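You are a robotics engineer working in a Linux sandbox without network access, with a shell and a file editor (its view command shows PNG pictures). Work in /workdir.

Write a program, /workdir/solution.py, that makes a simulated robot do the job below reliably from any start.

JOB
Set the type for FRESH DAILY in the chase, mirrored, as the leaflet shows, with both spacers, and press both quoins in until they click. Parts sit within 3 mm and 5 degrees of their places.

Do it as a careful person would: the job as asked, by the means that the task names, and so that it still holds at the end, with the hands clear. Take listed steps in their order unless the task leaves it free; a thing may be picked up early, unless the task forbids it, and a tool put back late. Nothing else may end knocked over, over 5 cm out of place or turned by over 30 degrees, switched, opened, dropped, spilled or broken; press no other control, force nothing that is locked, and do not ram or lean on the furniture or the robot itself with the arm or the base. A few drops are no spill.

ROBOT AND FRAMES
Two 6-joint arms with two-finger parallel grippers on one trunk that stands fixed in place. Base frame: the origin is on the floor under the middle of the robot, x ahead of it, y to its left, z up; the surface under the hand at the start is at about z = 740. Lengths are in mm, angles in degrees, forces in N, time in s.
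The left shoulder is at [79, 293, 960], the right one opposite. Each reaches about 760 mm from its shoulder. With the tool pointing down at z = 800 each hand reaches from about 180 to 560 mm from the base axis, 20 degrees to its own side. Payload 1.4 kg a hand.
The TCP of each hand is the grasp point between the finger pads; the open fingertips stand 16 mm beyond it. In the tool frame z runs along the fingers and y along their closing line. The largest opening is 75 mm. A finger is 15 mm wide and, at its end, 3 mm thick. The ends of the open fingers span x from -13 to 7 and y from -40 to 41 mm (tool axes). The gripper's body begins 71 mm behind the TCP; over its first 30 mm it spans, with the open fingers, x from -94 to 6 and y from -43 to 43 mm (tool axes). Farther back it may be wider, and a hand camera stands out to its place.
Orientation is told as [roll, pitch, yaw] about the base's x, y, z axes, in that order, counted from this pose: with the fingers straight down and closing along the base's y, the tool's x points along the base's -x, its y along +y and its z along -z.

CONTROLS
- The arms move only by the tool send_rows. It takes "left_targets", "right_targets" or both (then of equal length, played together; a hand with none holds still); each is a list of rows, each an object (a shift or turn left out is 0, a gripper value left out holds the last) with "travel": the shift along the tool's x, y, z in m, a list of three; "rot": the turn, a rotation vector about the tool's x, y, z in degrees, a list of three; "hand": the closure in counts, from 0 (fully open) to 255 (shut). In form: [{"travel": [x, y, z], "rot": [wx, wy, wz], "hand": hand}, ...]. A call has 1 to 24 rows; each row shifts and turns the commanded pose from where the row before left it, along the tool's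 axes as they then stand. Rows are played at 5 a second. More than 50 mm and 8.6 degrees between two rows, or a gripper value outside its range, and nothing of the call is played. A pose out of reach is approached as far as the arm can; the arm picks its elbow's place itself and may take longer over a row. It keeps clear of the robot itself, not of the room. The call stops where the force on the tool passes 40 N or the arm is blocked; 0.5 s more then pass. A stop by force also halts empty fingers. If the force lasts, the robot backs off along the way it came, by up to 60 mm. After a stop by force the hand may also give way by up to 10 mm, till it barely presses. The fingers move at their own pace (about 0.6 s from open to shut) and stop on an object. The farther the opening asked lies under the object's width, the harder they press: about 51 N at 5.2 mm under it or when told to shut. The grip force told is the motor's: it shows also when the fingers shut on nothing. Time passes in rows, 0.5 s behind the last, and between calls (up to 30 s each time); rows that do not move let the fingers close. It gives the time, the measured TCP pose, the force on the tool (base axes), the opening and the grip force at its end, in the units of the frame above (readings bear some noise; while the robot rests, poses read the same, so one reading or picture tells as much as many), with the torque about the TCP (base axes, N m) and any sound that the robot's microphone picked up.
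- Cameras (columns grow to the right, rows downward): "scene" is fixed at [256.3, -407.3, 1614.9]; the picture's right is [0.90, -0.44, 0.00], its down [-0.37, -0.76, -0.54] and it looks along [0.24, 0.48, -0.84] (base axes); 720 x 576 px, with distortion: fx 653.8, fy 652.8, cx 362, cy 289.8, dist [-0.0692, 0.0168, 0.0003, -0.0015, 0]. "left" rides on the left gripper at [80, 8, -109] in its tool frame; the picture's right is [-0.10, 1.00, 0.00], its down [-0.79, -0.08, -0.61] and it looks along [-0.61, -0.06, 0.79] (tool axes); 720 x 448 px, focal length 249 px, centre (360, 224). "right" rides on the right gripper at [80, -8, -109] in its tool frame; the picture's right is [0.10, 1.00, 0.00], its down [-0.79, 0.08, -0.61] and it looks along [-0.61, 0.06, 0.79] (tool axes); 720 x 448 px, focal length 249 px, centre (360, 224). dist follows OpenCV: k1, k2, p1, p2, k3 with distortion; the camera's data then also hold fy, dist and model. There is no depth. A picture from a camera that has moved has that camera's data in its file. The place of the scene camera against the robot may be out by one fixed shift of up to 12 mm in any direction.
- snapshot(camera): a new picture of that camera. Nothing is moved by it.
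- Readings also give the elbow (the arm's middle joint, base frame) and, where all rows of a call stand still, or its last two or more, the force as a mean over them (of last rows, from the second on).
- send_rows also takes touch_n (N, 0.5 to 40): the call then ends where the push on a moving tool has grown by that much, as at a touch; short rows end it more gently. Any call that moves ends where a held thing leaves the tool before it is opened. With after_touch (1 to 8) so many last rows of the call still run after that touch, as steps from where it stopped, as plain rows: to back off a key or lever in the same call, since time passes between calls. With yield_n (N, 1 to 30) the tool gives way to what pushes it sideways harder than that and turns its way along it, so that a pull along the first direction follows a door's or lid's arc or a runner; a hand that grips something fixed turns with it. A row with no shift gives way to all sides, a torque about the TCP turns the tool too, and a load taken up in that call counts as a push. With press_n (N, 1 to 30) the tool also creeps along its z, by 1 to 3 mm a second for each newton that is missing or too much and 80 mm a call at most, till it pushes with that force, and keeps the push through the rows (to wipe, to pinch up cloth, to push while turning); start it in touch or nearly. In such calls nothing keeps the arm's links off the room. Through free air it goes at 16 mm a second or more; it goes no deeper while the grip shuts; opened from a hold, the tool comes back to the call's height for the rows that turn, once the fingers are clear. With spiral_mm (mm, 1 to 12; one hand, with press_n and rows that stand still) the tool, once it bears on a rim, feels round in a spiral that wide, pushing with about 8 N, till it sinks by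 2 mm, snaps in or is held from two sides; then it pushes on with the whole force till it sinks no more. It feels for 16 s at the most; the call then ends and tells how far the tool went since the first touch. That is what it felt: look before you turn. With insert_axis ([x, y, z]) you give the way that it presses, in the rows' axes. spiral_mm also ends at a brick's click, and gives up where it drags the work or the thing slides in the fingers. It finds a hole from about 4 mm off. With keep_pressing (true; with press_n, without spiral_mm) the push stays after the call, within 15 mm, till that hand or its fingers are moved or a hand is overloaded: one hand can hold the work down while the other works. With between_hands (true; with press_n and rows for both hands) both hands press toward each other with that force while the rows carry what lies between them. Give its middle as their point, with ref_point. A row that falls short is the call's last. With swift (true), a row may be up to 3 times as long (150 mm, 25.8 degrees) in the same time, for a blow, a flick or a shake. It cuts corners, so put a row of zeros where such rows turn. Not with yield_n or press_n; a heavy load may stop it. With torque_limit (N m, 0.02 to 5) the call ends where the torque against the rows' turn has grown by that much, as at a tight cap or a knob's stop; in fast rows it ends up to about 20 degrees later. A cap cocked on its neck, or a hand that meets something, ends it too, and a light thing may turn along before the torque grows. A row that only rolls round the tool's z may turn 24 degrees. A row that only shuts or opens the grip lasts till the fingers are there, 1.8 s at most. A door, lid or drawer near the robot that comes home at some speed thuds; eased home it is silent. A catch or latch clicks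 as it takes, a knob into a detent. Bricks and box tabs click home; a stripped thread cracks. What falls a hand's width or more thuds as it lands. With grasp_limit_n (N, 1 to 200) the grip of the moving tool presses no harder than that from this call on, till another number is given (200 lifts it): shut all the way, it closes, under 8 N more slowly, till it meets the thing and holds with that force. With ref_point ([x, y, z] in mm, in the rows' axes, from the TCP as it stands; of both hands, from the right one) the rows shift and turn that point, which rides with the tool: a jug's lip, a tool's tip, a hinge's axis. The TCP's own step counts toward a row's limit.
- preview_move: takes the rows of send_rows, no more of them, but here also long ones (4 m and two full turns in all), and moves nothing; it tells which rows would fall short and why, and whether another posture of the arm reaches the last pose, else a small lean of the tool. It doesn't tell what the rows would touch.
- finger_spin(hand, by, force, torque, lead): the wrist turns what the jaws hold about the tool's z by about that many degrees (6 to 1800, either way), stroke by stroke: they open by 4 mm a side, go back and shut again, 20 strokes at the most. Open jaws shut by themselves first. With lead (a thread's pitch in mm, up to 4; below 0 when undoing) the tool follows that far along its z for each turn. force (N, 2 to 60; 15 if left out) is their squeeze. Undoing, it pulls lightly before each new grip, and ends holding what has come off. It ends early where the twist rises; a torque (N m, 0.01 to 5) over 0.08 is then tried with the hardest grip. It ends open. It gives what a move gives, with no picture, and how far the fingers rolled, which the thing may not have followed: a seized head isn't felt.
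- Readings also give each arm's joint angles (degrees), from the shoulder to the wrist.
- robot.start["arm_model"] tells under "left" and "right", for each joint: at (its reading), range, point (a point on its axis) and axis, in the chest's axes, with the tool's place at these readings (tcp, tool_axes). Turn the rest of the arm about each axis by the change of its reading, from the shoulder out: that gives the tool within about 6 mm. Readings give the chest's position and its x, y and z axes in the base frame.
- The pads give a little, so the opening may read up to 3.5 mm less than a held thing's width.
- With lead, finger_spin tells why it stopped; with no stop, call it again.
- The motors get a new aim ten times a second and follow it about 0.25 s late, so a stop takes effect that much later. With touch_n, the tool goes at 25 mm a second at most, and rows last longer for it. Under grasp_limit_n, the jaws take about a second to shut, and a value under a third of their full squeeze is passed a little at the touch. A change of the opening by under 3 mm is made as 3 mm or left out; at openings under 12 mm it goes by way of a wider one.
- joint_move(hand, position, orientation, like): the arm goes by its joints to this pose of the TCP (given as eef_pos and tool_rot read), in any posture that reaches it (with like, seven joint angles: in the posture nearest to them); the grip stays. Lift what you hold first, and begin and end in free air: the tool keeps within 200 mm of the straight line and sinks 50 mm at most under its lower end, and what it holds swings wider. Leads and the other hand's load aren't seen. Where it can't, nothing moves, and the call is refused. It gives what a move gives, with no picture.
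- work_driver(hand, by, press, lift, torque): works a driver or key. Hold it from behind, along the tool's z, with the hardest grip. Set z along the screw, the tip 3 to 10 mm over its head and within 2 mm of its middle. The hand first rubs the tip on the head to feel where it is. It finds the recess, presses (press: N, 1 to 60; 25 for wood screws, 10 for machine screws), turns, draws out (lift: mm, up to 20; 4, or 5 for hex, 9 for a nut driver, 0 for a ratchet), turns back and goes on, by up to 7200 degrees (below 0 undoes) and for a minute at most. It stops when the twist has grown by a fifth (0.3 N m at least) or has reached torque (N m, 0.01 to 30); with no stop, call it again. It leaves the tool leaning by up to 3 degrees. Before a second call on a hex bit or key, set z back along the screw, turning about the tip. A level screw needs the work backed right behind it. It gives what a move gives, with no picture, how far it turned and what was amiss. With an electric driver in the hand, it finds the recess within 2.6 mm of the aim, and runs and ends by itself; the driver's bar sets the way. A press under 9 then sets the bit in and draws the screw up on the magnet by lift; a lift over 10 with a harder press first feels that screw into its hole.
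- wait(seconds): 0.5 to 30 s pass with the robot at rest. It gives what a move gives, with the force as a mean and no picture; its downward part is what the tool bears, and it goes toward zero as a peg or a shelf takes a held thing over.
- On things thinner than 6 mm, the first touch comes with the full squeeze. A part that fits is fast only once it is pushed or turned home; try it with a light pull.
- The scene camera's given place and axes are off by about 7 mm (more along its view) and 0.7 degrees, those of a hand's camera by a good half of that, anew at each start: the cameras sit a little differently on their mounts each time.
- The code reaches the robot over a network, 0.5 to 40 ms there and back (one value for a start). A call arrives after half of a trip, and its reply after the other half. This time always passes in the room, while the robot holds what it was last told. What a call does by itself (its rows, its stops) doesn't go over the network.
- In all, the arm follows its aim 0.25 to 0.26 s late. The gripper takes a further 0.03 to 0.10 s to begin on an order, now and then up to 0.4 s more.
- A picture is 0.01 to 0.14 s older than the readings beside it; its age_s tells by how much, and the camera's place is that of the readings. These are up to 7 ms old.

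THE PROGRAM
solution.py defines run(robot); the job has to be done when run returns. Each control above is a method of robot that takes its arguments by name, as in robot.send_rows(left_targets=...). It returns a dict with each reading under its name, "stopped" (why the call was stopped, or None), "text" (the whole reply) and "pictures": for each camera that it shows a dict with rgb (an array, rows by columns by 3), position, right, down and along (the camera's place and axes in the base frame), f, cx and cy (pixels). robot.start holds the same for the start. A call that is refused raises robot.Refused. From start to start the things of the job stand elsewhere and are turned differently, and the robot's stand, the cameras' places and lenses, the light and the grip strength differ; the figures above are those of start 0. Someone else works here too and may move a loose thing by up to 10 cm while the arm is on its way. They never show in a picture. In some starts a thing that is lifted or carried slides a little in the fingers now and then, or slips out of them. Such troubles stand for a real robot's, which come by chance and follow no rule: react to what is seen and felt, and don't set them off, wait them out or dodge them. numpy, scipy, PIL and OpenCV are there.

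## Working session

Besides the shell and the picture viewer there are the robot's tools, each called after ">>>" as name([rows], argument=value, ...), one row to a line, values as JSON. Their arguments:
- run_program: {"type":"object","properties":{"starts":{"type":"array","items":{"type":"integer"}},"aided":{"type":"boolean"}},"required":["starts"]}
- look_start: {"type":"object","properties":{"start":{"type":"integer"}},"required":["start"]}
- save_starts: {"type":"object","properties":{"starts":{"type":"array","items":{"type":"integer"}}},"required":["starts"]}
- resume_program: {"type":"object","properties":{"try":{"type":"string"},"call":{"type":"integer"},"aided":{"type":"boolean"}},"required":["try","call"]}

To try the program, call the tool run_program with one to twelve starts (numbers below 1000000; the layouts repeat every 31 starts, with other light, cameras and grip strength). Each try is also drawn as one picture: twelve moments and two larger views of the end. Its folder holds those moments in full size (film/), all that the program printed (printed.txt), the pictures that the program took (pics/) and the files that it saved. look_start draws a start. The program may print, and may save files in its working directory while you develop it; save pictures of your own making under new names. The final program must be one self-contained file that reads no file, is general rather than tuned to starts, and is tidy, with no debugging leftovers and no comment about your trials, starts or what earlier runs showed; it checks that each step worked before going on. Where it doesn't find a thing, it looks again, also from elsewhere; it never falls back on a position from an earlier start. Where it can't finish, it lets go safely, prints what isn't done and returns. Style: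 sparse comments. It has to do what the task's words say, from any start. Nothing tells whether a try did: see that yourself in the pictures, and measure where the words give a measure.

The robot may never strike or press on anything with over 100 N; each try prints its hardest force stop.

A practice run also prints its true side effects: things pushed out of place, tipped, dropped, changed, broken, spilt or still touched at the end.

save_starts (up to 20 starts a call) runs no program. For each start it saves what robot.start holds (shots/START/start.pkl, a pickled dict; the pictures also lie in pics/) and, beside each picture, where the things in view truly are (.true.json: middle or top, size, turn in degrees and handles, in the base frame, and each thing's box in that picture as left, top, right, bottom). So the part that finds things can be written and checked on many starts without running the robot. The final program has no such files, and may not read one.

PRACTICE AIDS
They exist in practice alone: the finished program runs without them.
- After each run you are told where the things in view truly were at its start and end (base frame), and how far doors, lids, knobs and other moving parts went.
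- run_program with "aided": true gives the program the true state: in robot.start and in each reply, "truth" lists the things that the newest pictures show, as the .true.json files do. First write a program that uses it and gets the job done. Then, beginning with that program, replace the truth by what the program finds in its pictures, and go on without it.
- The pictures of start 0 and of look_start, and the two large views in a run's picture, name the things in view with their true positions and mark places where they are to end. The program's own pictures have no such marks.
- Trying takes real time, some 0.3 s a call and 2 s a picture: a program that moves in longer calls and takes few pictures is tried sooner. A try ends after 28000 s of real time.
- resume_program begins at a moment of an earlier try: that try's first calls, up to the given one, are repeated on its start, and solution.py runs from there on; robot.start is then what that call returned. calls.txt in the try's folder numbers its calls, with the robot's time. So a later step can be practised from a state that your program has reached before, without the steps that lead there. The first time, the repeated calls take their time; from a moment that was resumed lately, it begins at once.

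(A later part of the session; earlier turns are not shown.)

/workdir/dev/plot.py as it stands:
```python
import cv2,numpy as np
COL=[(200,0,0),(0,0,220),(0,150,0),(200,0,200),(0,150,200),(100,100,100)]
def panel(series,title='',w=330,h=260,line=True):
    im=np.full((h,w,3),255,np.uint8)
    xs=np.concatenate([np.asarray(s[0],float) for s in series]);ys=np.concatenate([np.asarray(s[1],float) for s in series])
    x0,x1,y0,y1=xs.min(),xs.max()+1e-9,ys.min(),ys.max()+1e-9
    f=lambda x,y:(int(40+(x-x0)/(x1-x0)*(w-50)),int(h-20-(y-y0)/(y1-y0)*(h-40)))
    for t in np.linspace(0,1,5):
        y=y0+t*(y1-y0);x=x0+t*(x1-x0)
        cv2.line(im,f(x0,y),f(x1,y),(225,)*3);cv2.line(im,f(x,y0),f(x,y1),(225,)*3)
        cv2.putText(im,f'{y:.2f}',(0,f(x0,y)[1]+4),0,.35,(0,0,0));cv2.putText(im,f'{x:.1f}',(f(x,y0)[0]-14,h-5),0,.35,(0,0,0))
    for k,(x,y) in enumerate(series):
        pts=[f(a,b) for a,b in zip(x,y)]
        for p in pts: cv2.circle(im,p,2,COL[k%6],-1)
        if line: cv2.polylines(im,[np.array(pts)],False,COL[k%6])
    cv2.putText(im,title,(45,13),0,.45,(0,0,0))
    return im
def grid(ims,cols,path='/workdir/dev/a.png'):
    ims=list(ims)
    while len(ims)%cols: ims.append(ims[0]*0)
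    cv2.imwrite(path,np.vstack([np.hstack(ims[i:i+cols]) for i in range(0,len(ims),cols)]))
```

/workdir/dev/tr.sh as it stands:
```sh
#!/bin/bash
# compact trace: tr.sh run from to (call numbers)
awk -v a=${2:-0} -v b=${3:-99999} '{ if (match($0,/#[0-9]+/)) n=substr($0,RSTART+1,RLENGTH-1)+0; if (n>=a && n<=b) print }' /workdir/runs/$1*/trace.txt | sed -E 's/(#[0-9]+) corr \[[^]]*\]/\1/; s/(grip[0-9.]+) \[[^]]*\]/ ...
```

```bash
cd /workdir && sed -n 330,600p src/80_job.py
```

```text
    def plunge(self, arm, angle):
        """Lower the held part by the shoulder; tells whether all of it went down."""
        part = arm.held
        level = heel(part.kind, part.pose)
        for change, least in ((max(angle, 0.7), 1), (0.8, 1.8)):
            arm.jog(change * SHOULDER)
            self.watch(arm)
            if heel(part.kind, part.pose) < level - least:
                return True
        return False

    def lift_off(self, arm):
        start = arm.q[1]
        for _ in range(5):
            if arm.q[1] > start - 0.35:
                arm.jog(-0.3 * SHOULDER)
        arm.urge = np.zeros(6)
        self.watch(arm)

    def set_in(self, transfer, slot):
        arm, part = transfer.arm, transfer.arm.held
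        self.bring(transfer)
        seat = self.lower_in(arm, transfer.put)
        if slot.snug.any():
            snug = seat[:3, 3] - part.place + self.scene.chase.pose[:3, :3] @ slot.snug
            arm.trim(part.pose, shift(*snug[:2]) @ part.pose, weights([1, 1, 2, 9, 9, 40 / part.shape.half.max()]))
            self.watch(arm)
        if part.kind == "quoin":
            clicks = sum(t.kind == "quoin" for t in self.scene.placed) + 1
            self.land(arm, transfer.put, clicks)
            self.press_home(arm, part, clicks)
        self.release(arm, put_spare(part))
        part.pose, part.slot, slot.presses = settled(part, FLOOR), slot, 0
        self.scene.placed.append(part)
        view = self.withdraw(arm)
        if part in self.scene.placed and ("spacer" in part.kind or part.kind in TYPE_CASE and part.support < 0.5):
            self.check_seat(part, view)

    def check_seat(self, part, view):
        """Make sure, also from the side, that neither end of the part has stayed on the rim."""
        views = [view, self.look_at(part.place, [view])]
        guesses = [Thing(part.kind, pose) for pose in (part.pose, *perches(part.kind, part.pose, (0,)))]
        for guess in guesses:
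            guess.info = LEVEL
            adjust(views, [guess], [t for t in self.scene.things if t is not part], (8, 5, 3, 2, 1.5))
        part.pose = max(guesses, key=lambda guess: guess.support + 0.03 * guess.flat).pose
        if not part.flat:
            self.unseat(part)

    def land(self, arm, goal, clicks):
        """Stand a quoin close to its place, where alone it catches. The bed tells how far it is from the camera."""
        quoin = arm.held
        for leeway in np.linspace(1.2, 2.4, 7):
            arm.push(-7 * UP)
            ray = self.watch(arm).place - quoin.place
            error = goal[:3, 3] + 0.8 * UP - quoin.place
            error -= ray * np.clip(error[2] / ray[2], -0.02, 0.05)
            if self.clicks >= clicks or norm(error[:2]) < leeway:
                return
            way = arm.descent(quoin.pose)[0]
            aim = frame(goal[:3, :3], quoin.place + (*error[:2], 0) - 3.5 * way)
            self.lift_off(arm)
            self.steer(arm, aim, slanted([0.8, 1.5, 2, 3, 3, 2], way), 5)
        raise Mishap("the quoin did not get to its place")

    def press_home(self, arm, quoin, clicks):
        """Press harder and harder until so many clicks have been heard."""
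        for force in (16, 23, 29, 34):
            if self.clicks < clicks:
                arm.push(-force * UP)
        if self.clicks >= clicks:
            self.locked.append(quoin)

    def poke(self, spots, end):
        """Bring the shut fingertips of the better placed hand to one of these spots in the chase."""
        arm, tip = pointing(self.scene, self.arms, np.array(spots), end)
        self.engage(arm)
        self.travel(arm, shift(z=HOVER) @ tip @ inv(TIP))
        arm.set_opening(0)
        self.scene.look(arm)
        self.steer(arm, shift(z=16) @ tip, weights([2, 2, 4, 3, 3, 3]), 4)
        self.steer(arm, tip, weights([1.8, 1.8, 1.8, 4, 4, 4]), 6)
        return arm

    def withdraw(self, arm):
        closing = arm.pose[:3, 1]
        arm.go(shift(*HOVER * unit(UP - closing[2] * closing)) @ arm.pose, 8)
        arm.set_opening(75)
        view = self.scene.look(arm)
        if norm(arm.pose[:2, 3] - self.scene.chase.place[:2]) < 110:
            self.scene.measure_forme(view)
        return view

    def home(self, slot):
        return self.scene.chase.pose @ slot.pose

    def part_in(self, slot):
        return next((part for part in self.scene.placed if part.slot is slot), None)

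    def tightest(self, slot):
        """The least room that the parts round an empty slot leave, and the ledge that leaves it."""
        points = sole(Thing(slot.kind, self.home(slot)))
        ledges = self.ledges(points)
        margins = best_entry(points, -UP, ledges, 1.4)[1] + [99 * (ledge.thing is self.scene.chase) for ledge in ledges]
        return margins.min(), ledges[margins.argmin()]

    def make_room(self, slot, room, ledge):
        """Push back the neighbour that narrows the slot."""
        middle = self.home(slot)[:, 3]
        face = ledge.sides[np.argmax(ledge.sides @ middle)]
        touch = np.r_[middle[:2] - (face @ middle) * face[:2], FLOOR + 5]
        slot.pokes += 1
        arm = self.poke([touch + gap * face[:3] for gap in (9, 6)], touch + 4 * face[:3])
        arm.push(-2.5 * face[:3], (2 * room - face @ (arm.pose @ TIP)[:, 3] + 1) * face[:3])
        self.watch(arm)
        arm.go(shift(*3 * face[:3]) @ arm.pose)
        self.withdraw(arm)

    def press_again(self, quoins):
        """Press a quoin that may be loose with the fingertips; one that is off its place or will not click is set afresh."""
        if self.clicks < len(self.locked):
            self.locked = []
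        offs = {quoin: max(mismatch(quoin, self.home(quoin.slot))) for quoin in quoins if quoin not in self.locked}
        quoin = max(offs, key=lambda quoin: offs[quoin] - 2 * quoin.slot.presses)
        if offs[quoin] > 2.5 or quoin.slot.presses:
            self.unseat(quoin)
        else:
            quoin.slot.presses += 1
            arm = self.poke([quoin.place + 15 * UP], quoin.place + 14 * UP)
            self.press_home(arm, quoin, self.clicks + 1)
            self.withdraw(arm)

    def unseat(self, part):
        if part in self.scene.placed:
            self.scene.placed.remove(part)
            self.scene.loose.append(part)
        if part in self.locked:
            self.locked.remove(part)

    def advance(self, part, slot, aside):
        """Make the next transfer on the part's way to the slot, or lay it aside."""
        planner = Planner(self.scene, self.arms, part, self.home(slot))
        route = planner.aside() if aside else planner.route() or planner.aside()
        if not route:
            raise Mishap(f"there is no way to move {part.kind}")
        try:
            if planner.holder or self.take(part, route[0]):
                if route[0].final:
                    self.set_in(route[0], slot)
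                else:
                    self.put_down(route[0])
        except Mishap:
            part.failures.append(route[0])
            raise

    def step(self):
        """Do what is needed next; tells whether the job is done."""
        scene = self.scene
        held = next((arm.held for arm in self.arms if arm.held), None)
        slot = next((s for s in self.slots if not self.part_in(s)), None)
        quoins = [t for t in scene.placed if t.kind == "quoin"]
        if not scene.chase:
            self.survey()
        elif held:
            cramped = self.tightest(slot)[0] < 0 and slot.pokes < 2 + len(held.failures)
            self.advance(held, slot, held.kind != slot.kind or cramped or len(held.failures) % 2 == 0)
        elif scene.lost:
            lost = scene.lost.pop()
            if sum(t.kind == lost.kind for t in scene.things) < sum(s.kind == lost.kind for s in self.slots):
                self.seek(lost.kind, lost)
        elif self.clicks < len(quoins):
            self.press_again(quoins)
        elif not slot:
            scene.measure_forme(self.look_at(scene.chase.place))
            return all(map(self.part_in, self.slots))
        else:
            self.fill(slot)
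        return False

    def fill(self, slot):
        stray = next(filter(self.scene.on_chase, self.scene.loose), None)
        part = max((t for t in self.scene.loose if t.kind == slot.kind), key=lambda t: t.score + t.pose[2, 2], default=None)
        later = {s.kind for s in self.slots if s.kind != slot.kind and not self.part_in(s) and self.fetches[s.kind] < 4}
        remote = next((t for t in self.scene.loose if t.kind in later and self.scene.behind_chase(t.place)), None)
        room, ledge = self.tightest(slot)
        if stray:
            self.advance(stray, slot, stray.kind != slot.kind or stray.kind == "quoin" or room < 0)
        elif remote and slot.kind in TYPE_CASE:
            self.fetches[remote.kind] += 1
            self.advance(remote, slot, True)
        elif not part:
            self.seek(slot.kind)
        elif room < 0.45 and slot.pokes < 2 + len(part.failures) + 2 * (room < 0):
            self.make_room(slot, room, ledge)
        elif room < -1:
            self.unseat(ledge.thing)
            slot.pokes = 0
        else:
            self.advance(part, slot, False)

    def recover(self):
        for arm in self.at_work:
            if arm.held:
                arm.set_opening(0)
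            if arm.held and arm.opening < 6:
                arm.held.pose = arm.pose @ arm.grip
                self.scene.lost.append(arm.held)
                arm.held = None
            arm.go(self.raised(arm, arm.pose), 12)
            if not arm.held:
                arm.set_opening(75)
            view = self.scene.look(arm)
            if self.scene.chase and norm(arm.pose[:2, 3] - self.scene.chase.place[:2]) < 110:
                self.scene.measure_forme(view)

    def work(self):
        mishaps = 0
        for _ in range(MOST_STEPS):
            try:
                if mishaps:
                    self.recover()
                if mishaps > MOST_MISHAPS_IN_A_ROW or self.step():
                    break
                mishaps = 0
            except Mishap as mishap:
                print(f"Trying again: {mishap}")
                mishaps += 1
        self.finish()

    def let_go(self, arm):
        """Lay down what the hand still holds, if need be from wherever the attempt at it ends."""
        part = arm.held
        try:
            self.advance(part, self.slots[0], True)
        except Mishap:
            if arm.held:
                part.pose = arm.pose @ arm.grip
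                below = sample(self.scene.relief(self.scene.things), sole(part)[:, :2] - CELLS[0, 0, :2]).max()
                arm.go(shift(z=min(0, below + 2 - part.bottom)) @ arm.pose, 6)
                self.release(arm, PICK_SPARE)

    def finish(self):
        for arm in list(self.at_work):
            try:
                if arm.held:
                    self.let_go(arm)
                self.park(arm)
            except Mishap as mishap:
                print(f"The {arm.name} hand is not clear: {mishap}")
        for slot in self.slots:
            part = self.part_in(slot)
            if not part:
                print(f"Not done: {slot.kind} is not set")
            elif np.greater(mismatch(part, self.home(slot)), (3, 5)).any():
                print(f"Not done: {slot.kind} is off its place")
        if self.clicks < 2:
            print("Not done: the quoins have not both clicked")


def run(robot):
    Compositor(robot).work()
```

```bash
cd /workdir && ls -lt dev | head -30 && ls runs | tail -30 && cat dev/build.sh
```

```text
total 19884
-rw-r--r-- 1 agent agent    1208 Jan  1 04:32 tqrest.py
-rw-r--r-- 1 agent agent 1085770 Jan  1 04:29 a.png
-rw-r--r-- 1 agent agent     587 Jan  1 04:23 tside.py
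-rw-r--r-- 1 agent agent     536 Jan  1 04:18 topen.py
-rw-r--r-- 1 agent agent    1222 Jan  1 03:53 tph2.py
-rw-r--r-- 1 agent agent     513 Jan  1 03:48 tphantom.py
-rw-r--r-- 1 agent agent     878 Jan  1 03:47 tgain.py
-rw-r--r-- 1 agent agent    1184 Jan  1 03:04 t144.py
-rw-r--r-- 1 agent agent    1480 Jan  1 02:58 tfeas.py
-rw-r--r-- 1 agent agent    1377 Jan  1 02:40 tshade.py
-rw-r--r-- 1 agent agent     420 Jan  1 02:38 pm.py
-rw-r--r-- 1 agent agent     584 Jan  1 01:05 tblock.py
-rw-r--r-- 1 agent agent     752 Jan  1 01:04 tf.py
-rw-r--r-- 1 agent agent    6112 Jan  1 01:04 hook.py
-rw-r--r-- 1 agent agent     933 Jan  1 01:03 tshort.py
-rw-r--r-- 1 agent agent     616 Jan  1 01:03 tperch2.py
-rw-r--r-- 1 agent agent     731 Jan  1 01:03 tperch.py
-rw-r--r-- 1 agent agent    1053 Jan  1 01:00 tends.py
-rw-r--r-- 1 agent agent     924 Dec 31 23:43 lslope.py
-rw-r--r-- 1 agent agent     391 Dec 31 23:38 gfit4.py
-rw-r--r-- 1 agent agent    1047 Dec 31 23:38 gfit3.py
-rw-r--r-- 1 agent agent     592 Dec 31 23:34 gfit2.py
-rw-r--r-- 1 agent agent    1186 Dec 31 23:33 gfit.py
-rw-r--r-- 1 agent agent     673 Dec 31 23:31 tilts.py
-rw-r--r-- 1 agent agent     241 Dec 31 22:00 t.py
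-rw-r--r-- 1 agent agent    1322 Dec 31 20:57 bias.py
-rw-r--r-- 1 agent agent     880 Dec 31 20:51 qstat.py
-rw-r--r-- 1 agent agent    3561 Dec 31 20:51 lib.py
-rw-r--r-- 1 agent agent     658 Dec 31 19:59 tq.py
025_start8
026_start10
026_start12
026_start23
026_start24
026_start3
026_start9
027_start13
027_start14
027_start15
027_start16
027_start17
027_start23
028_start143
028_start144
028_start145
028_start150
028_start151
028_start154
029_start0
029_start11
029_start144
029_start29
030_start32
030_start34
030_start37
030_start51
030_start54
030_start57
031_start54
#!/bin/bash
# usage: build.sh [maxcalls] [extra.py]   (no args: final program)
cd /workdir
python3 - "$@" <<'P'
import glob,sys
s='\n\n'.join(open(f).read().strip('\n')+'\n' for f in sorted(glob.glob('src/*.py')))
if sys.argv[1:]:
    s+=f'\n_MAXCALLS = {sys.argv[1]}\n'+open('dev/hook.py').read()+''.join(open(f).read() if f.endswith('.py') else '\n_RESUME=(%r,%s)\n'%tuple(f.split(':')) for f in sys.argv[2:])
open('solution.py','w').write(s);compile(s,'s','exec');print(s.count('\n'),'lines')
P
```

```bash
cd /workdir && cat src/50_arm.py src/70_plan.py
```

```text
# ---------------------------------------------------------------- arms

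class Mishap(Exception):
    """A step went wrong in a way that calls for a fresh look."""


# By joint, in degrees: the lead that overcomes friction, its growth with reach, and what a kick needs on top.
FRICTION = np.array([0.46, 0.95, 1.1, 1.25, 1.15, 0.95])
FRICTION_BY_REACH = np.array([-0.29, 1.18, 0, 0, 0, 0])
KICK = np.array([0.55, 0.8, 0.2, 0.25, 0.35, 0.3])
KICK_GAIN = np.array([0.45, 0.52, 0.45, 0.35, 0.37, 0.39])
LEAST_SCATTER = np.array([0.15, 0.1, 0.25, 0.08, 0.05, 0.05])
MOST_SCATTER = np.array([0.22, 0.28, 0.35, 0.22, 0.12, 0.15])
JOINT_STIFFNESS = np.array([80, 80, 80, 10, 10, 10]) * 1000 * np.radians(1) ** 2  # N mm a square degree
JOINT_SETS = np.array(list(itertools.product((0, 1), repeat=6)))[1:]
ROW_SHIFT, ROW_TURN, ROWS = 48.0, 8.4, 24


class Arm:
    """One soft arm: offsets its joints' friction and learns from pictures where its hand truly is."""

    def __init__(self, robot, name):
        self.robot, self.name, self.side = robot, name, SIDE[name]
        self.neutral, self.friction, self.urge = np.array([0, -0.1, -0.15, 0, -0.1, 0]), FRICTION.copy(), np.zeros(6)
        self.errors, self.doubt = np.zeros(9), np.diag([2.0] * 6 + [8.0] * 3) ** 2
        self.residue = np.eye(4)
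        self.held = self.grip = None
        self.clicks = 0
        self.read(robot.start)
        picture = robot.start["pictures"][name]
        self.balance = colour_balance(picture["rgb"])
        view, hand = View(picture), Thing("hand", self.pose, hand_shape(self.opening))
        view.info = stiffness([2.2, 2.2, 5, 0.22, 0.22, 0.22], view.pose[:3, :3])
        adjust([view], [hand], reaches=(14, 10, 6, 4, 2.5, 1.5))
        self.mount = inv(hand.pose) @ view.pose
        self.anchor()

    def read(self, reply):
        self.reply = reply
        self.q = np.delete(reply[self.name + "_joint angles"], 2)
        self.opening = reply[self.name + "_grip_width"]
        self.listen(reply)

    def listen(self, reply):
        """Count the quoins that are heard to click home, less those that are heard to spring out."""
        sounds = " ".join(re.findall("heard:(.*)", reply["text"]))
        self.clicks += len(re.findall("snap|click", sounds)) - sounds.count("pop")

    def pose_at(self, q):
        return shift(*self.errors[6:]) @ forward(self.side, q + self.errors[:6]) @ self.residue

    @property
    def pose(self):
        return self.pose_at(self.q)

    def joints(self, pose):
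        q, slack = inverse(self.side, shift(*-self.errors[6:]) @ pose @ inv(self.residue))
        return q - self.errors[:6], slack

    def strain(self, poses):
        """A cost for poses near the limits of the arm, infinite beyond them."""
        q, slack = self.joints(poses)
        room = np.minimum(q - JOINT_RANGE[0], JOINT_RANGE[1] - q).min(-1)
        possible = (slack > 5) & (room > 5) & (self.side * poses[:, 1, 3] > -230)
        gap, near = np.full(len(poses), 99.0), possible & (poses[:, 0, 3] < 360)
        gap[near] = plate_gap(forward(self.side, q[near]))
        cost = 6 * ramp(slack, 45, 5) ** 2 + 14 * ramp(slack, 24, 5) + 3 * ramp(room, 20, 5) + 6 * ramp(gap, 30, 8) ** 2
        return np.where(possible & (gap > 8), cost + abs(q[:, 5]) / 150 + abs(q[:, 4] - 90) / 60, np.inf)

    def slopes(self, pivot):
        q = self.q + self.errors[:6]
        return jacobian(self.side, q, self.residue @ inv(self.pose) @ pivot)

    def descent(self, pivot):
        """The way that the shoulder alone takes a frame for each millimetre down, and the millimetres to a degree."""
        slope = self.slopes(pivot)[:3, 1]
        return slope / -slope[2], -slope[2]

    def picture(self):
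        reply = self.robot.snapshot(camera=self.name)
        self.listen(reply)
        view = View(reply["pictures"][self.name], self.balance)
        view.pose = self.pose @ self.mount
        view.riders = [Thing("hand", self.pose, hand_shape(self.opening))]
        if self.held:
            self.held.pose = self.pose @ self.grip
            view.riders.append(self.held)
        return view

    def locate(self, view, learn=False):
        """Take the hand's true pose from a view that has been fitted to the scene."""
        true = view.pose @ inv(self.mount)
        self.residue = np.eye(4)
        if learn:
            H = np.c_[self.slopes(self.pose), np.eye(6, 3)]
            gain = self.doubt @ H.T @ inv(H @ self.doubt @ H.T + np.diag([4, 4, 2, 1, 1, 1]) ** 2)
            self.errors = self.errors + gain @ between(self.pose, true)
            self.doubt += np.diag([0.1] * 6 + [0.5] * 3) ** 2 - gain @ H @ self.doubt
        self.residue = inv(self.pose) @ true

    def play(self, commands, **row):
        rows = []
        for command in commands:
            a, b = forward(self.side, self.command), forward(self.side, command)
            step = between(a, b)
            count = 1 + int(max(norm(step[:3]) / ROW_SHIFT, norm(step[3:]) / ROW_TURN))
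            for i in range(count):
                axes = blend(a, b, i / count)[:3, :3] / count
                rows.append(dict(row, travel=(step[:3] @ axes / 1000).tolist(), rot=(step[3:] @ axes).tolist()))
            self.command = command
        for i in range(0, len(rows), ROWS):
            self.read(self.robot.send_rows(**{self.name + "_targets": rows[i:i + ROWS]}))
            reason = self.reply["stopped"] or "out of reach" in self.reply["text"] and "a pose was out of reach"
            if reason:
                self.anchor()
                raise Mishap(reason)

    def anchor(self):
        """Set the commanded pose afresh, as rows only tell changes of it."""
        self.command = self.q + self.neutral
        pose = forward(self.side, self.command) @ DOWN
        angles = Rotation.from_matrix(pose[:3, :3]).as_euler("xyz", degrees=True)
        try:
            self.read(self.robot.joint_move(hand=self.name, position=pose[:3, 3].tolist(), orientation=angles.tolist()))
        except self.robot.Refused:
            self.command = self.q

    def lead(self, way):
        return self.neutral + np.sign(way) * (self.friction + FRICTION_BY_REACH * np.sin(np.radians(self.q[1])))

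    def learn(self, way, shortfall):
        shortfall = np.clip(shortfall, -0.8, 0.8) * (way != 0)
        self.neutral = np.clip(self.neutral + 0.2 * shortfall, -0.9, 0.9)
        self.friction = np.clip(self.friction + 0.06 * np.sign(way) * shortfall, 0.6 * FRICTION, 1.4 * FRICTION)

    def follow(self, path, learn=True):
        """Go through these joint angles, each joint's command leading it by its friction."""
        at, way, commands = self.q, np.zeros(6), []
        for q in np.clip(path, JOINT_RANGE[0] + 2, JOINT_RANGE[1] - 2):
            moves = abs(q - at) > 0.2
            way, at = np.where(moves, q - at, way), np.where(moves, q, at)
            commands.append(q + self.lead(way))
        self.urge = np.zeros(6)
        self.play([self.q + 0.7 * (commands[0] - path[0]), *commands, commands[-1]])
        self.learn(way * learn, path[-1] - self.q)

    def line(self, a, b, pace=35.0):
        step = between(a, b)
        count = 1 + int(max(norm(step[:3]) / pace, norm(step[3:]) / 7))
        return [self.joints(blend(a, b, (i + 1) / count))[0] for i in range(count)]

    def go(self, pose, pace=15.0):
        self.follow(self.line(self.pose, pose, pace))

    def jog(self, change):
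        """Turn joints by a little; one that is to turn less than it would slip gets a short kick."""
        start, way, small = self.q, np.sign(change), abs(change) < 0.5
        urge = np.maximum(way * self.urge, 0)
        rest = start + change + self.lead(way * ~small) + 0.6 * way * urge * ~small
        kick = start + self.lead(way) + way * (KICK + urge) + change / KICK_GAIN
        self.play([start + self.neutral, np.where(small, kick, rest), rest])
        stuck = way * (self.q - start) < 0.35 * abs(change)
        self.urge = way * np.where(stuck, np.minimum(urge + np.minimum(abs(change) + 0.1, 0.4), 2), 0.4 * urge)

    def push(self, force, way=np.zeros(3)):
        """Go on by the way and push with the fingertips, bearing down enough to keep them from rising; then ease off."""
        slopes = self.slopes(self.pose @ TIP)[:3]
        rise = slopes @ (slopes[2] / JOINT_STIFFNESS)
        force = force - max(0, rise @ force / rise[2]) * UP
        give = force @ slopes / JOINT_STIFFNESS + self.joints(shift(*way) @ self.pose)[0] - self.q
        start = self.q + self.lead(give * (abs(give) > 0.2))
        shares = np.linspace(0, 1, 3 + int(norm(force) / 3 + norm(way) / 5))
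        try:
            self.play([start + share * give for share in (*shares, 1)])
        except Mishap as mishap:
            if "blocked" not in str(mishap):
                raise
        self.play([self.q + self.neutral])

    def trim(self, pivot, target, weights):
        """Bring a frame that rides with the hand nearer to the target, by the joints that do it most surely."""
        slopes = (weights @ self.slopes(pivot)) * JOINT_SETS[:, None]
        error = weights @ between(pivot, target)
        normal = np.swapaxes(slopes, 1, 2) @ slopes
        changes = np.linalg.solve(normal + 0.05 * np.eye(6), (error @ slopes)[..., None])
        scatter = np.minimum(LEAST_SCATTER + 0.35 * abs(changes[..., 0]), MOST_SCATTER)
        costs = norm((slopes @ changes)[..., 0] - error) ** 2 + (np.einsum("sjj->sj", normal) * scatter ** 2).sum(1)
        self.jog(changes[costs.argmin(), :, 0])

    def set_opening(self, width):
        self.play([self.q + self.neutral])
        self.play([self.command], hand=int(round(255 * np.clip(1 - width / 75, 0, 1))))
# ---------------------------------------------------------------- planning grasps and regrasps

TILTS = (-40, -30, -20, -10, 0, 10, 20, 27, 34, 41, 48, 54)
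SHALLOW, DEEP = 7.0, 12.0
PICK_SPARE, PAD_GIVE = 14, 1.2
DROPS = (0, 2, 4, 6, 8)
TRANSFER_COST = 8.0

Transfer = collections.namedtuple("Transfer", "arm grasp width spare put final")


def put_spare(part):
    """How far the fingers open in the chase. A finger between the quoins would spring the first one."""
    return 10 if part.kind == "quoin" else 4


def grasps_of(shape, rest, nips=(0,)):
    """Hand poses in a part's frame with their width and cost, for the part lying in this way."""
    half = abs(rest[:3, :3]) @ shape.half
    for yaw in (0, 90, 180, 270):
        along, across = half[:2] if yaw % 180 == 0 else half[1::-1]
        deep = min(DEEP, 2 * half[2] - 5)
        holds = [(deep, x) for x in ((0, -15, 15, -30, 30) if along > 25 else (0, -0.35 * along, 0.35 * along))]
        holds += [(SHALLOW, nip * along) for nip in nips if nip or deep == DEEP]
        for tilt, (depth, x) in itertools.product(TILTS, holds if across < 22 else ()):
            centring = np.clip(depth * np.tan(np.radians(tilt - 21)) / 2, -0.3 * along, 0.3 * along)
            tip = shift(x + centring, 0, half[2] - depth + 5.4 * abs(np.sin(np.radians(tilt))))
            cost = ((tilt - 3) / 28) ** 2 + 2.5 * abs(x) / along + (depth < deep)
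            yield inv(rest) @ turn("z", yaw) @ tip @ turn("y", -tilt) @ DOWN @ inv(TIP), round(2 * across), cost


def skewed(rest, grasp, width, cost):
    """Grasps that are not square to the faces, which will do for a move across the table."""
    tip, up = grasp @ TIP, rest[2, :3]
    for (axis, angle), sign in itertools.product([(up, 9), (up, 18), (up, 27), (tip[:3, 0], 9), (tip[:3, 0], 18)], (1, -1)):
        skew = moved(tip, np.r_[0, 0, 0, sign * angle * axis])
        uneven = width * abs(up @ skew[:3, 1])
        yield skew @ inv(TIP), width + angle // 4, cost + angle / 5 + (angle / 11) ** 2 + uneven


def leanings(pose, shape, axes, angles):
    """The pose, and the same leant over by these angles with its lowest point as high, each with a cost."""
    yield pose, 0.0
    rest = rest_of(pose)
    for axis, angle, sign in itertools.product(axes, angles, (1, -1)):
        leant = pose @ inv(rest) @ turn(axis, sign * angle) @ rest
        yield shift(z=(abs(leant[2, :3]) - abs(pose[2, :3])) @ shape.half) @ leant, (angle / 9) ** 2


class Stations:
    """Poses at which a part may be taken or let go, with the cost of each arm and grasp there."""

    def __init__(self, planner, entries):
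        self.planner = planner
        self.nodes, self.poses, price, self.spare = map(np.array, zip(*entries))
        self.checked = np.zeros(len(price), bool)
        self.costs = np.full((len(planner.arms), len(price), len(planner.grasps)), np.inf, np.float32)
        height = np.einsum("pk,gkj->pgj", self.poses[:, 2], planner.grasps)
        lowest = (height[..., :3] @ HAND_TIPS.T).min(-1) + height[..., 3] - TABLE
        pose, grasp = np.nonzero(lowest > 12)
        tools = self.poses[pose] @ planner.grasps[grasp]
        tilt = np.degrees(np.arctan2(-tools[:, 2, 0], -tools[:, 2, 2]))
        poor_view = (0.45 if planner.part.kind in TYPE_CASE else 0.9) * np.maximum(abs(tilt + 5) - 17, 0)
        square = abs(planner.grasps[grasp, :3, 1]).max(1) > 0.995
        setting = np.where(self.spare[pose] == put_spare(planner.part), np.where(square, poor_view, np.inf), 0)
        for costs, arm in zip(self.costs, planner.arms):
            costs[pose, grasp] = price[pose] + arm.strain(tools) + setting + 3 * ramp(lowest[pose, grasp], 24, 12)

    def check(self, index):
        """Add the cost of coming near other things at one pose."""
        planner, spare = self.planner, self.spare[index]
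        self.checked[index] = True
        least, ample = (0.3, 2.5) if spare < PICK_SPARE else (1.5, 7)
        for width in np.unique(planner.widths):
            rows = np.flatnonzero((planner.widths == width) & np.isfinite(self.costs[:, index]).any(0))
            local = hand_points(width, spare)
            points = carry(self.poses[index] @ planner.grasps[rows], local)
            tips = local[:, 2] > -10
            gap = np.min([clearance(points[:, tips], planner.obstacles), clearance(points[:, ~tips], planner.obstacles) - 4,
                          clearance(points, planner.scene.walls) - 4], 0)
            fits = (gap > least) & (points[..., 2].min(1) > TABLE + 2.5)
            self.costs[:, index, rows] += np.where(fits, 3 * ramp(gap, ample, least) ** 2, np.inf)


class Planner:
    """Finds the cheapest chain of grasps that takes a part to its goal, if need be by way of the table."""

    START, GOAL = 0, 1

    def __init__(self, scene, arms, part, goal):
        self.scene, self.arms, self.part, self.goal = scene, arms, part, goal
        self.obstacles = [t for t in scene.things if t is not part]
        self.holder = next((arm for arm in arms if arm.held is part), None)
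        now = rest_of(part.pose)
        self.rests = [now]
        if all((now @ S)[2, 2] < 0.5 for S in part.shape.symmetries):
            self.rests += [RESTS[0]] + ([RESTS[1], RESTS[4]] if now[2, 2] < -0.5 else [])

    def choose_among(self, grasps):
        if self.holder:
            grasps = grasps + [(inv(self.holder.grip), round(self.holder.opening + PAD_GIVE), 0.0)]
        self.grasps, self.widths, prices = map(np.array, zip(*grasps))
        self.prices = np.tile(prices, (len(self.arms), 1))
        for failed in self.part.failures:
            alike = np.einsum("gij,ij->g", self.grasps[:, :3, :3], failed.grasp[:3, :3])
            self.prices[self.arms.index(failed.arm)] += 4 * ramp(alike, 2.7, 3)

    def on_table(self, rests, leans):
        """Picks and puts at free places, each pose with a node of its own."""
        place, shape = self.part.place, self.part.shape
        anchors = [place, *np.array([(400, 0), (300, 0), (450, 130), (450, -130), (380, 280), (380, -280)])]
        poses = [shift(*spot + abs(rest[2, :3]) @ shape.half * UP) @ turn("z", yaw) @ rest
                 for spot in self.scene.free_spots(self.part, anchors) for yaw in range(0, 360, 30) for rest in rests]
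        picks = [(node, pose, 0, PICK_SPARE) for node, pose in enumerate(poses, 2)]
        puts = [(node, leant, price + norm(pose[:3, 3] - place) / 500, PICK_SPARE) for node, pose in enumerate(poses, 2)
                for leant, price in leanings(pose, shape, "xy", leans)]
        return picks, puts

    def search(self, picks, puts):
        picks, puts = Stations(self, picks), Stations(self, puts)
        for _ in range(400):
            to_go = np.full(max(picks.nodes.max(), self.GOAL) + 1, np.inf, np.float32)
            to_go[self.GOAL] = 0
            for _ in range(5):
                onward = puts.costs + to_go[puts.nodes, None]
                whole = picks.costs + (onward.min(1) + self.prices + TRANSFER_COST)[:, None]
                np.minimum.at(to_go, picks.nodes, whole.min((0, 2)))
            if self.holder:
                whole[:, picks.nodes == self.START] = np.inf
                arm = self.arms.index(self.holder)
                whole[arm, 0, -1] = to_go[self.START] = onward[arm, :, -1].min() + TRANSFER_COST
                picks.checked[0] = True
            if np.isinf(to_go[self.START]):
                break
            node, route, settled = self.START, [], True
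            while node != self.GOAL:
                rows = np.flatnonzero(picks.nodes == node)
                arm, row, grasp = np.unravel_index(whole[:, rows].argmin(), whole[:, rows].shape)
                pick, put = rows[row], onward[arm, :, grasp].argmin()
                node = puts.nodes[put]
                route.append(Transfer(self.arms[arm], self.grasps[grasp], self.widths[grasp],
                                      picks.spare[pick], puts.poses[put], node == self.GOAL))
                for stations, index in ((picks, pick), (puts, put)):
                    if not stations.checked[index]:
                        stations.check(index)
                        settled = False
            if settled:
                return route, to_go[self.START]
        return [], np.inf

    def route(self):
        part = self.part
        self.choose_among([grasp for rest in self.rests for grasp in grasps_of(part.shape, rest)])
        picks = [(self.START, part.pose, 0, PICK_SPARE)]
        puts = [(self.GOAL, shift(z=drop) @ goal @ S, 4 * price + 0.3 * drop, put_spare(part))
                for goal, price in leanings(self.goal, part.shape, "y", (4, 8, 12) if part.kind == "long spacer" else ())
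                for S in part.shape.symmetries for drop in DROPS[:1 if part.kind == "quoin" else None]]
        route, cost = self.search(picks, puts)
        if cost > 2 * TRANSFER_COST + 3:
            lean = 40 if "spacer" in part.kind else 12  # a spacer can only be righted by letting it tip over
            more_picks, more_puts = self.on_table(self.rests, [lean] * (len(self.rests) > 1))
            route = self.search(picks + more_picks, puts + more_puts)[0] or route
        return route

    def aside(self):
        """A way to any free place on the table, if need be with a poor grasp or a tumble."""
        grasps = [skew for grasp in grasps_of(self.part.shape, self.rests[0]) for skew in skewed(self.rests[0], *grasp)]
        grasps += [grasp for rest in RESTS if rest[2, :3] @ self.part.pose[2, :3] > 0.25
                   for grasp in grasps_of(self.part.shape, rest, (0, -0.7, 0.7))]
        self.choose_among([] if self.holder else grasps)
        picks = [(self.START, self.part.pose, PICK_SPARE - spare, spare) for spare in (PICK_SPARE, 7)]
        puts = (self.on_table(RESTS, (12, 24, 36)) if self.holder else self.on_table(self.rests[:1], () if self.part.flat else (20,)))[1]
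        puts = [(self.GOAL, pose, price + 8 * (rest_of(pose) is not self.rests[0]) + 9 * (norm(pose[:3, 3] - self.part.place) < 30), spare)
                for _, pose, price, spare in puts]
        return [transfer._replace(final=False) for transfer in self.search(picks, puts)[0]] if puts else []


def outlook(scene, arms, spot, views):
    """The arm and the pose of its hand for a good sight of the spot, from elsewhere than the views."""
    yaws, tilts, backs = np.array(list(itertools.product(range(0, 360, 15), (-15, 0, 15), (0, 40, 80, 130, 190)))).T
    poses = shift(*spot[:2], TABLE + 115) @ turn("z", yaws) @ shift(-backs) @ turn("y", -tilts) @ DOWN
    price = backs / 40 + tilts / 30 + 99 * (clearance(carry(poses, hand_points(75, 0)), scene.walls) < 20)
    eyes = (poses @ arms[0].mount)[:, :3, 3]
    for view in views:
        price += 4 * ramp(norm(eyes - view.place), 150, 0) + 7 * np.cos(np.radians(heading(eyes - spot) - heading(view.place - spot))) ** 2
    costs = np.array([price + arm.strain(poses) + 3 * rank for rank, arm in enumerate(arms)])
    arm, best = np.unravel_index(costs.argmin(), costs.shape)
    if costs[arm, best] > 99:
        raise Mishap("no camera can get there")
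    return arms[arm], poses[best]


def pointing(scene, arms, spots, end):
    """The arm and the pose of its shut fingertips that best reach one of the spots and go on from it to the end."""
    choices = itertools.product(range(len(spots)), range(0, 360, 15), TILTS, (0, -12, 12, -24, 24))
    rank, yaws, tilts, leans = np.array(list(choices)).T
    tips = (shift(*spots[rank].T) @ turn("z", yaws + heading(scene.chase.pose[:3, 0]))
            @ turn("x", leans) @ turn("y", -tilts) @ DOWN)
    price = rank + (yaws % 90 > 0) + ((tilts + 5) / 20) ** 2 + abs(leans) / 8
    beyond = shift(*18 * unit(end - spots[0])) @ tips
    costs = np.array([price + np.maximum(arm.strain(tips @ inv(TIP)), arm.strain(beyond @ inv(TIP))) for arm in arms])
    able = costs.min(0) < 30
    points = carry(tips[able] @ inv(TIP), hand_points(0, 0))
    gap = np.min([clearance(points + way, scene.things + scene.walls) for way in (0, end - tips[able, None, :3, 3])], 0)
    costs[:, able] += 6 * ramp(gap, 5, 0) ** 2 + 2 * np.maximum(-gap, 0) + 99 * (gap < -1.5)
    arm, best = np.unravel_index(costs.argmin(), costs.shape)
    if costs[arm, best] >= 30:
        raise Mishap("the fingers cannot get there")
    return arms[arm], tips[best]
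```

```bash
cd /workdir && cat dev/tqrest.py && cat dev/lib.py && cat dev/sub.py && cat dev/sum.sh
```

```text
from lib import *
import lib
rows=[]
for run in sorted(glob.glob('runs/0[23][790]*'))[int(sys.argv[1])::2]:
    if not os.path.exists(run+'/log.pkl') or run<'runs/027': continue
    c=true_chase(int(run.split('start')[1]))
    for l,v,ts in load_views(run,lambda l:l['tag']=='look' and l['nforme'] and l['truth'] and (l['n']%2 or l['n']>700)):
        tq=[t for t in truth_of(l) if kind_of(t['name'])=='quoin' and t['centre'][2]<755]
        if not tq: continue
        known=ts[:l['nforme']]
        for o in patches(v,BRIGHT,TABLE+15):
            box=rectangle(o)
            if not(18<box[2]<165 and box[3]<45 and unexplained(v,o,known) and lies_on_table(v,known,*box)): continue
            p=carry(inv(ts[0].pose),box[0])[0]+c
            t=min(tq,key=lambda t:norm(t['centre'][:2]-p[:2]))
            if norm(t['centre'][:2]-p[:2])>30: continue
            g=[]
            for th in bar_guesses(v,o,('quoin',)):
                fitted(v,th,known);r=int(abs(th.pose[2,:3])[::-1].argmax())
                g.append((r,th.support,float(boss_evidence(v,th,rest_of(th.pose),known)),th.clarity))
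            rows.append((run,l['n'],t['tilt'],g))
pickle.dump(rows,open(f'/tmp/qrest{sys.argv[1]}.pkl','wb'))
import os;os.environ["OMP_NUM_THREADS"]=os.environ["OPENBLAS_NUM_THREADS"]="1"
import glob,pickle,json,sys,time
sys.path.insert(0,'/workdir/dev')
for _f in sorted(glob.glob('/workdir/src/*.py')): exec(compile(open(_f).read(),_f,'exec'))
np.set_printoptions(suppress=True,precision=2,linewidth=200)
from plot import grid,panel
def draw(view,things,sc=3,crop=None,others=()):
    im=cv2.resize((view.image*[1,1.05,1.05])[...,::-1].clip(0,255).astype(np.uint8),None,fx=sc,fy=sc,interpolation=cv2.INTER_CUBIC)
    for t in things:
        o=Outline(view,t,[*things,*others])
        if not len(o.points): continue
        o.search(1.5);P=carry(t.pose,o.points);m=o.misses(P)
        for u,w,tr,e in zip(view.project(P),o.weight,o.trust,m):
            cv2.circle(im,tuple(int(round(a)) for a in((u+.5)*sc-.5)),1 if w>.3 else 0,(0,255,0) if abs(e)<.8 and tr>.15 else (255,0,255),-1)
    if crop: im=im[int(crop[1]*sc):int(crop[3]*sc),int(crop[0]*sc):int(crop[2]*sc)]
    return im
def readpose(r,h): return frame(Rotation.from_euler('xyz',r[h+'_tool_rot'],degrees=True).as_matrix(),r[h+'_eef_pos'])@DOWN
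def kind_of(n): return n.split()[1].upper() if n.startswith('letter') else {'spring quoin':'quoin'}.get(n,n)
def true_thing(t):
    k=kind_of(t['name'])
    if k not in SHAPES: return None
    T=shift(*t['centre'][:2],np.mean(t['foot_top_z']))@turn('z',t['yaw']+90)
    if k=='quoin' and t['tilt']>45: T=T@turn('x',-90)
    return Thing(k,T)
def true_layout(s):
    ts={}
    for c in ('scene','left','right'):
        for t in json.load(open(f'/workdir/shots/{s%31}/pics/000_{c}.true.json'))['things']:
            if true_thing(t): ts[(t['name'],tuple(t['centre']))]=true_thing(t)
    return list(ts.values())
def describe(t,pick):
    a,b=pick@t.grasp,t.put@t.grasp;f=lambda T:round(np.degrees(np.arctan2(-T[2,0],-T[2,2])));l=lambda T:round(np.degrees(np.arccos(min(1,abs(T[2,:3]).max()))))
    return f"{t.arm.name[0]}{t.width}:{f(a)}{'/%d'%l(pick) if l(pick) else ''}{'>%d'%f(b) if f(a)!=f(b) else ''}{'/%d'%l(t.put) if l(t.put) else ''}"
def load_views(run,keep=lambda l:True):
    """(log entry, View, things) for each logged picture"""
    V=pickle.load(open(f'{run}/log.pkl','rb'))['V'];snaps=[int(l.split()[0]) for l in open(f'{run}/calls.txt') if 'snapshot' in l]
    files=[f for f in sorted(glob.glob(f'{run}/pics/*.png'),key=lambda f:int(os.path.basename(f).split('_')[0])) if not os.path.basename(f).startswith('000')]
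    byn=dict(zip(snaps,files))
    for l in V:
        if not keep(l) or l['n'] not in byn: continue
        f=byn[l['n']];p=json.load(open(f[:-4]+'.json'));p['rgb']=cv2.imread(f)[...,::-1].copy()
        v=View(p,l['balance']);v.read=v.pose;v.pose=l['pose'];v.riders=[Thing('hand',l['pose']@inv(l['mount']),hand_shape(l['opening']))]
        if l['held']: v.riders.append(Thing(*l['held']))
        yield l,v,[Thing(k,T) for k,T,*_ in l['things']]
def truth_of(l):
    if not l['truth']: return []
    tr=l['truth'][0]; tr=tr['things'] if isinstance(tr,dict) and 'things' in tr else tr
    return sum((v['things'] if isinstance(v,dict) else v for v in tr.values()),[]) if isinstance(tr,dict) else tr
def true_chase(s):
    L=true_layout(s); return ([t.place+[195.3,170,-14] for t in L if t.kind=='P']+[t.place+[120.3,-235,-14] for t in L if t.kind=='T'])[0]
def load_state(run,n):
    class U(pickle.Unpickler):
        def persistent_load(s,i): return None if i=='robot' else SHAPES[i[1:]] if i[0]=='S' else globals()[i[1:]]
    return U(open(f'/workdir/runs/{run}/{n if isinstance(n,str) else "state%d"%n}.pkl','rb')).load()
import glob
def sub(n,a,b):
    f,=glob.glob(f'/workdir/src/{n}*.py') if isinstance(n,int) else [n]
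    s=open(f).read(); assert s.count(a)==1,(f,a,s.count(a)); open(f,'w').write(s.replace(a,b))
def between(n,a,b,new):
    """replace from the start of a up to (not including) b"""
    f,=glob.glob(f'/workdir/src/{n}*.py') if isinstance(n,int) else [n]
    s=open(f).read(); assert s.count(a)==1,(f,a,s.count(a)); i=s.index(a); j=s.index(b,i+1) if b else len(s); open(f,'w').write(s[:i]+new+s[j:])
#!/bin/bash
# one line a step
/workdir/dev/tr.sh "$@" | grep "STATE\|PLAN\|MISHAP\|PUSH\|BLOCKED\|TEXT\|SEEK\|FALLEN\|REFIT" | sed -E 's/.*PUSH.*/P/; s/.*BLOCKED.*/B/; s/.*REFIT (.).*/r\1/; s/.*TEXT ([0-9]+) .*heard: ([a-z]+).*/<\2>/; s/.*TEXT ([0-9]+) (.{0,70}).*/<\1 \2>/; s/.*MISHAP in (.{0,60}).*/!! \1/; s/ from \[([-0-9]+)[.0-9]* ([-0-9]*)[.0-9]* [^]]*\] to \[([-0-9]+)[.0-9]* ([-0-9]*)[.0-9]* [^]]*\]/ \1,\2>\3,\4/g; s/PLAN //; s/ tilt / /g; s/right /r/g; s/left /l/g; s/\/0//g' | paste -sd' ' | sed 's/STATE /\n/g' | uniq | cut -c1-${W:-200}
```

```bash
cd /workdir && cat > /tmp/q.py <<'E'
import pickle,numpy as np,collections
rows=sum((pickle.load(open(f'/tmp/qrest{i}.pkl','rb')) for i in (0,1)),[])
ramp=lambda x,a,b:np.clip((x-a)/(b-a),0,1)
print(len(rows))
for name,f in dict(old=lambda b:1,new=lambda b:1-0.5*ramp(b,1,0),mid=lambda b:1-0.3*ramp(b,1,0),neg=lambda b:1-0.5*ramp(b,0.3,-0.3)).items():
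    C=collections.Counter()
    for run,n,tilt,g in rows:
        if not g: continue
        sc=[(s*(f(b) if r==0 else 1-0.5*ramp(b,0,1)-0.2*(r==2)),r,c) for r,s,b,c in g]
        s,r,c=max(sc)
        ok=s>(0.3 if r!=2 else 0.5)
        C[('side' if 45<tilt<135 else 'up' if tilt<45 else 'down','near' if c>0.9 else 'far',r if ok else None)]+=1
    print(name,sorted(C.items(),key=str))
E
python3 /tmp/q.py
```

```text
430
old [(('down', 'near', 0), 2), (('side', 'far', 0), 1), (('side', 'far', 1), 141), (('side', 'far', None), 2), (('side', 'near', 0), 10), (('side', 'near', 1), 194), (('side', 'near', None), 1), (('up', 'far', 0), 6), (('up', 'far', 1), 1), (('up', 'near', 0), 61)]
new [(('down', 'far', 1), 1), (('down', 'near', 1), 1), (('side', 'far', 1), 142), (('side', 'far', None), 2), (('side', 'near', 1), 203), (('side', 'near', None), 2), (('up', 'far', 0), 6), (('up', 'far', 1), 1), (('up', 'far', None), 1), (('up', 'near', 0), 59), (('up', 'near', 1), 1)]
mid [(('down', 'near', 0), 2), (('side', 'far', 1), 142), (('side', 'far', None), 2), (('side', 'near', 0), 2), (('side', 'near', 1), 201), (('side', 'near', None), 2), (('up', 'far', 0), 6), (('up', 'far', 1), 1), (('up', 'near', 0), 60), (('up', 'near', None), 1)]
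neg [(('down', 'far', 1), 1), (('down', 'near', 1), 1), (('side', 'far', 1), 142), (('side', 'far', None), 2), (('side', 'near', 1), 203), (('side', 'near', None), 2), (('up', 'far', 0), 6), (('up', 'far', 1), 1), (('up', 'far', None), 1), (('up', 'near', 0), 59), (('up', 'near', 1), 1)]
```

```bash
cd /workdir && sed -i 's/mid=lambda b:1-0.3\*ramp(b,1,0)/mid=lambda b:1-0.35*ramp(b,1,0),m4=lambda b:1-0.4*ramp(b,1,0)/' /tmp/q.py && python3 /tmp/q.py && grep -n "boss_evidence" src/*.py && grep -n "quoin" src/20_shapes.py
```

```text
430
old [(('down', 'near', 0), 2), (('side', 'far', 0), 1), (('side', 'far', 1), 141), (('side', 'far', None), 2), (('side', 'near', 0), 10), (('side', 'near', 1), 194), (('side', 'near', None), 1), (('up', 'far', 0), 6), (('up', 'far', 1), 1), (('up', 'near', 0), 61)]
new [(('down', 'far', 1), 1), (('down', 'near', 1), 1), (('side', 'far', 1), 142), (('side', 'far', None), 2), (('side', 'near', 1), 203), (('side', 'near', None), 2), (('up', 'far', 0), 6), (('up', 'far', 1), 1), (('up', 'far', None), 1), (('up', 'near', 0), 59), (('up', 'near', 1), 1)]
mid [(('down', 'near', 0), 2), (('side', 'far', 1), 142), (('side', 'far', None), 2), (('side', 'near', 0), 1), (('side', 'near', 1), 202), (('side', 'near', None), 2), (('up', 'far', 0), 6), (('up', 'far', 1), 1), (('up', 'near', 0), 59), (('up', 'near', 1), 1), (('up', 'near', None), 1)]
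m4 [(('down', 'near', 0), 2), (('side', 'far', 1), 142), (('side', 'far', None), 2), (('side', 'near', 0), 1), (('side', 'near', 1), 202), (('side', 'near', None), 2), (('up', 'far', 0), 6), (('up', 'far', 1), 1), (('up', 'near', 0), 59), (('up', 'near', 1), 1), (('up', 'near', None), 1)]
neg [(('down', 'far', 1), 1), (('down', 'near', 1), 1), (('side', 'far', 1), 142), (('side', 'far', None), 2), (('side', 'near', 1), 203), (('side', 'near', None), 2), (('up', 'far', 0), 6), (('up', 'far', 1), 1), (('up', 'far', None), 1), (('up', 'near', 0), 59), (('up', 'near', 1), 1)]
src/40_find.py:55:def boss_evidence(view, quoin, rest, others):
src/40_find.py:101:        thing.score *= 1 - 0.5 * ramp(boss_evidence(view, thing, rest_of(thing.pose), others), 0, 1) - 0.2 * abs(thing.pose[2, 0])
src/60_scene.py:127:            quoin.boss += boss_evidence(view, quoin, RESTS[0], self.things) - boss_evidence(view, quoin, RESTS[3], self.things)
116:def quoin_shape():
147:               "quoin": quoin_shape(), "chase": chase_shape()})
```

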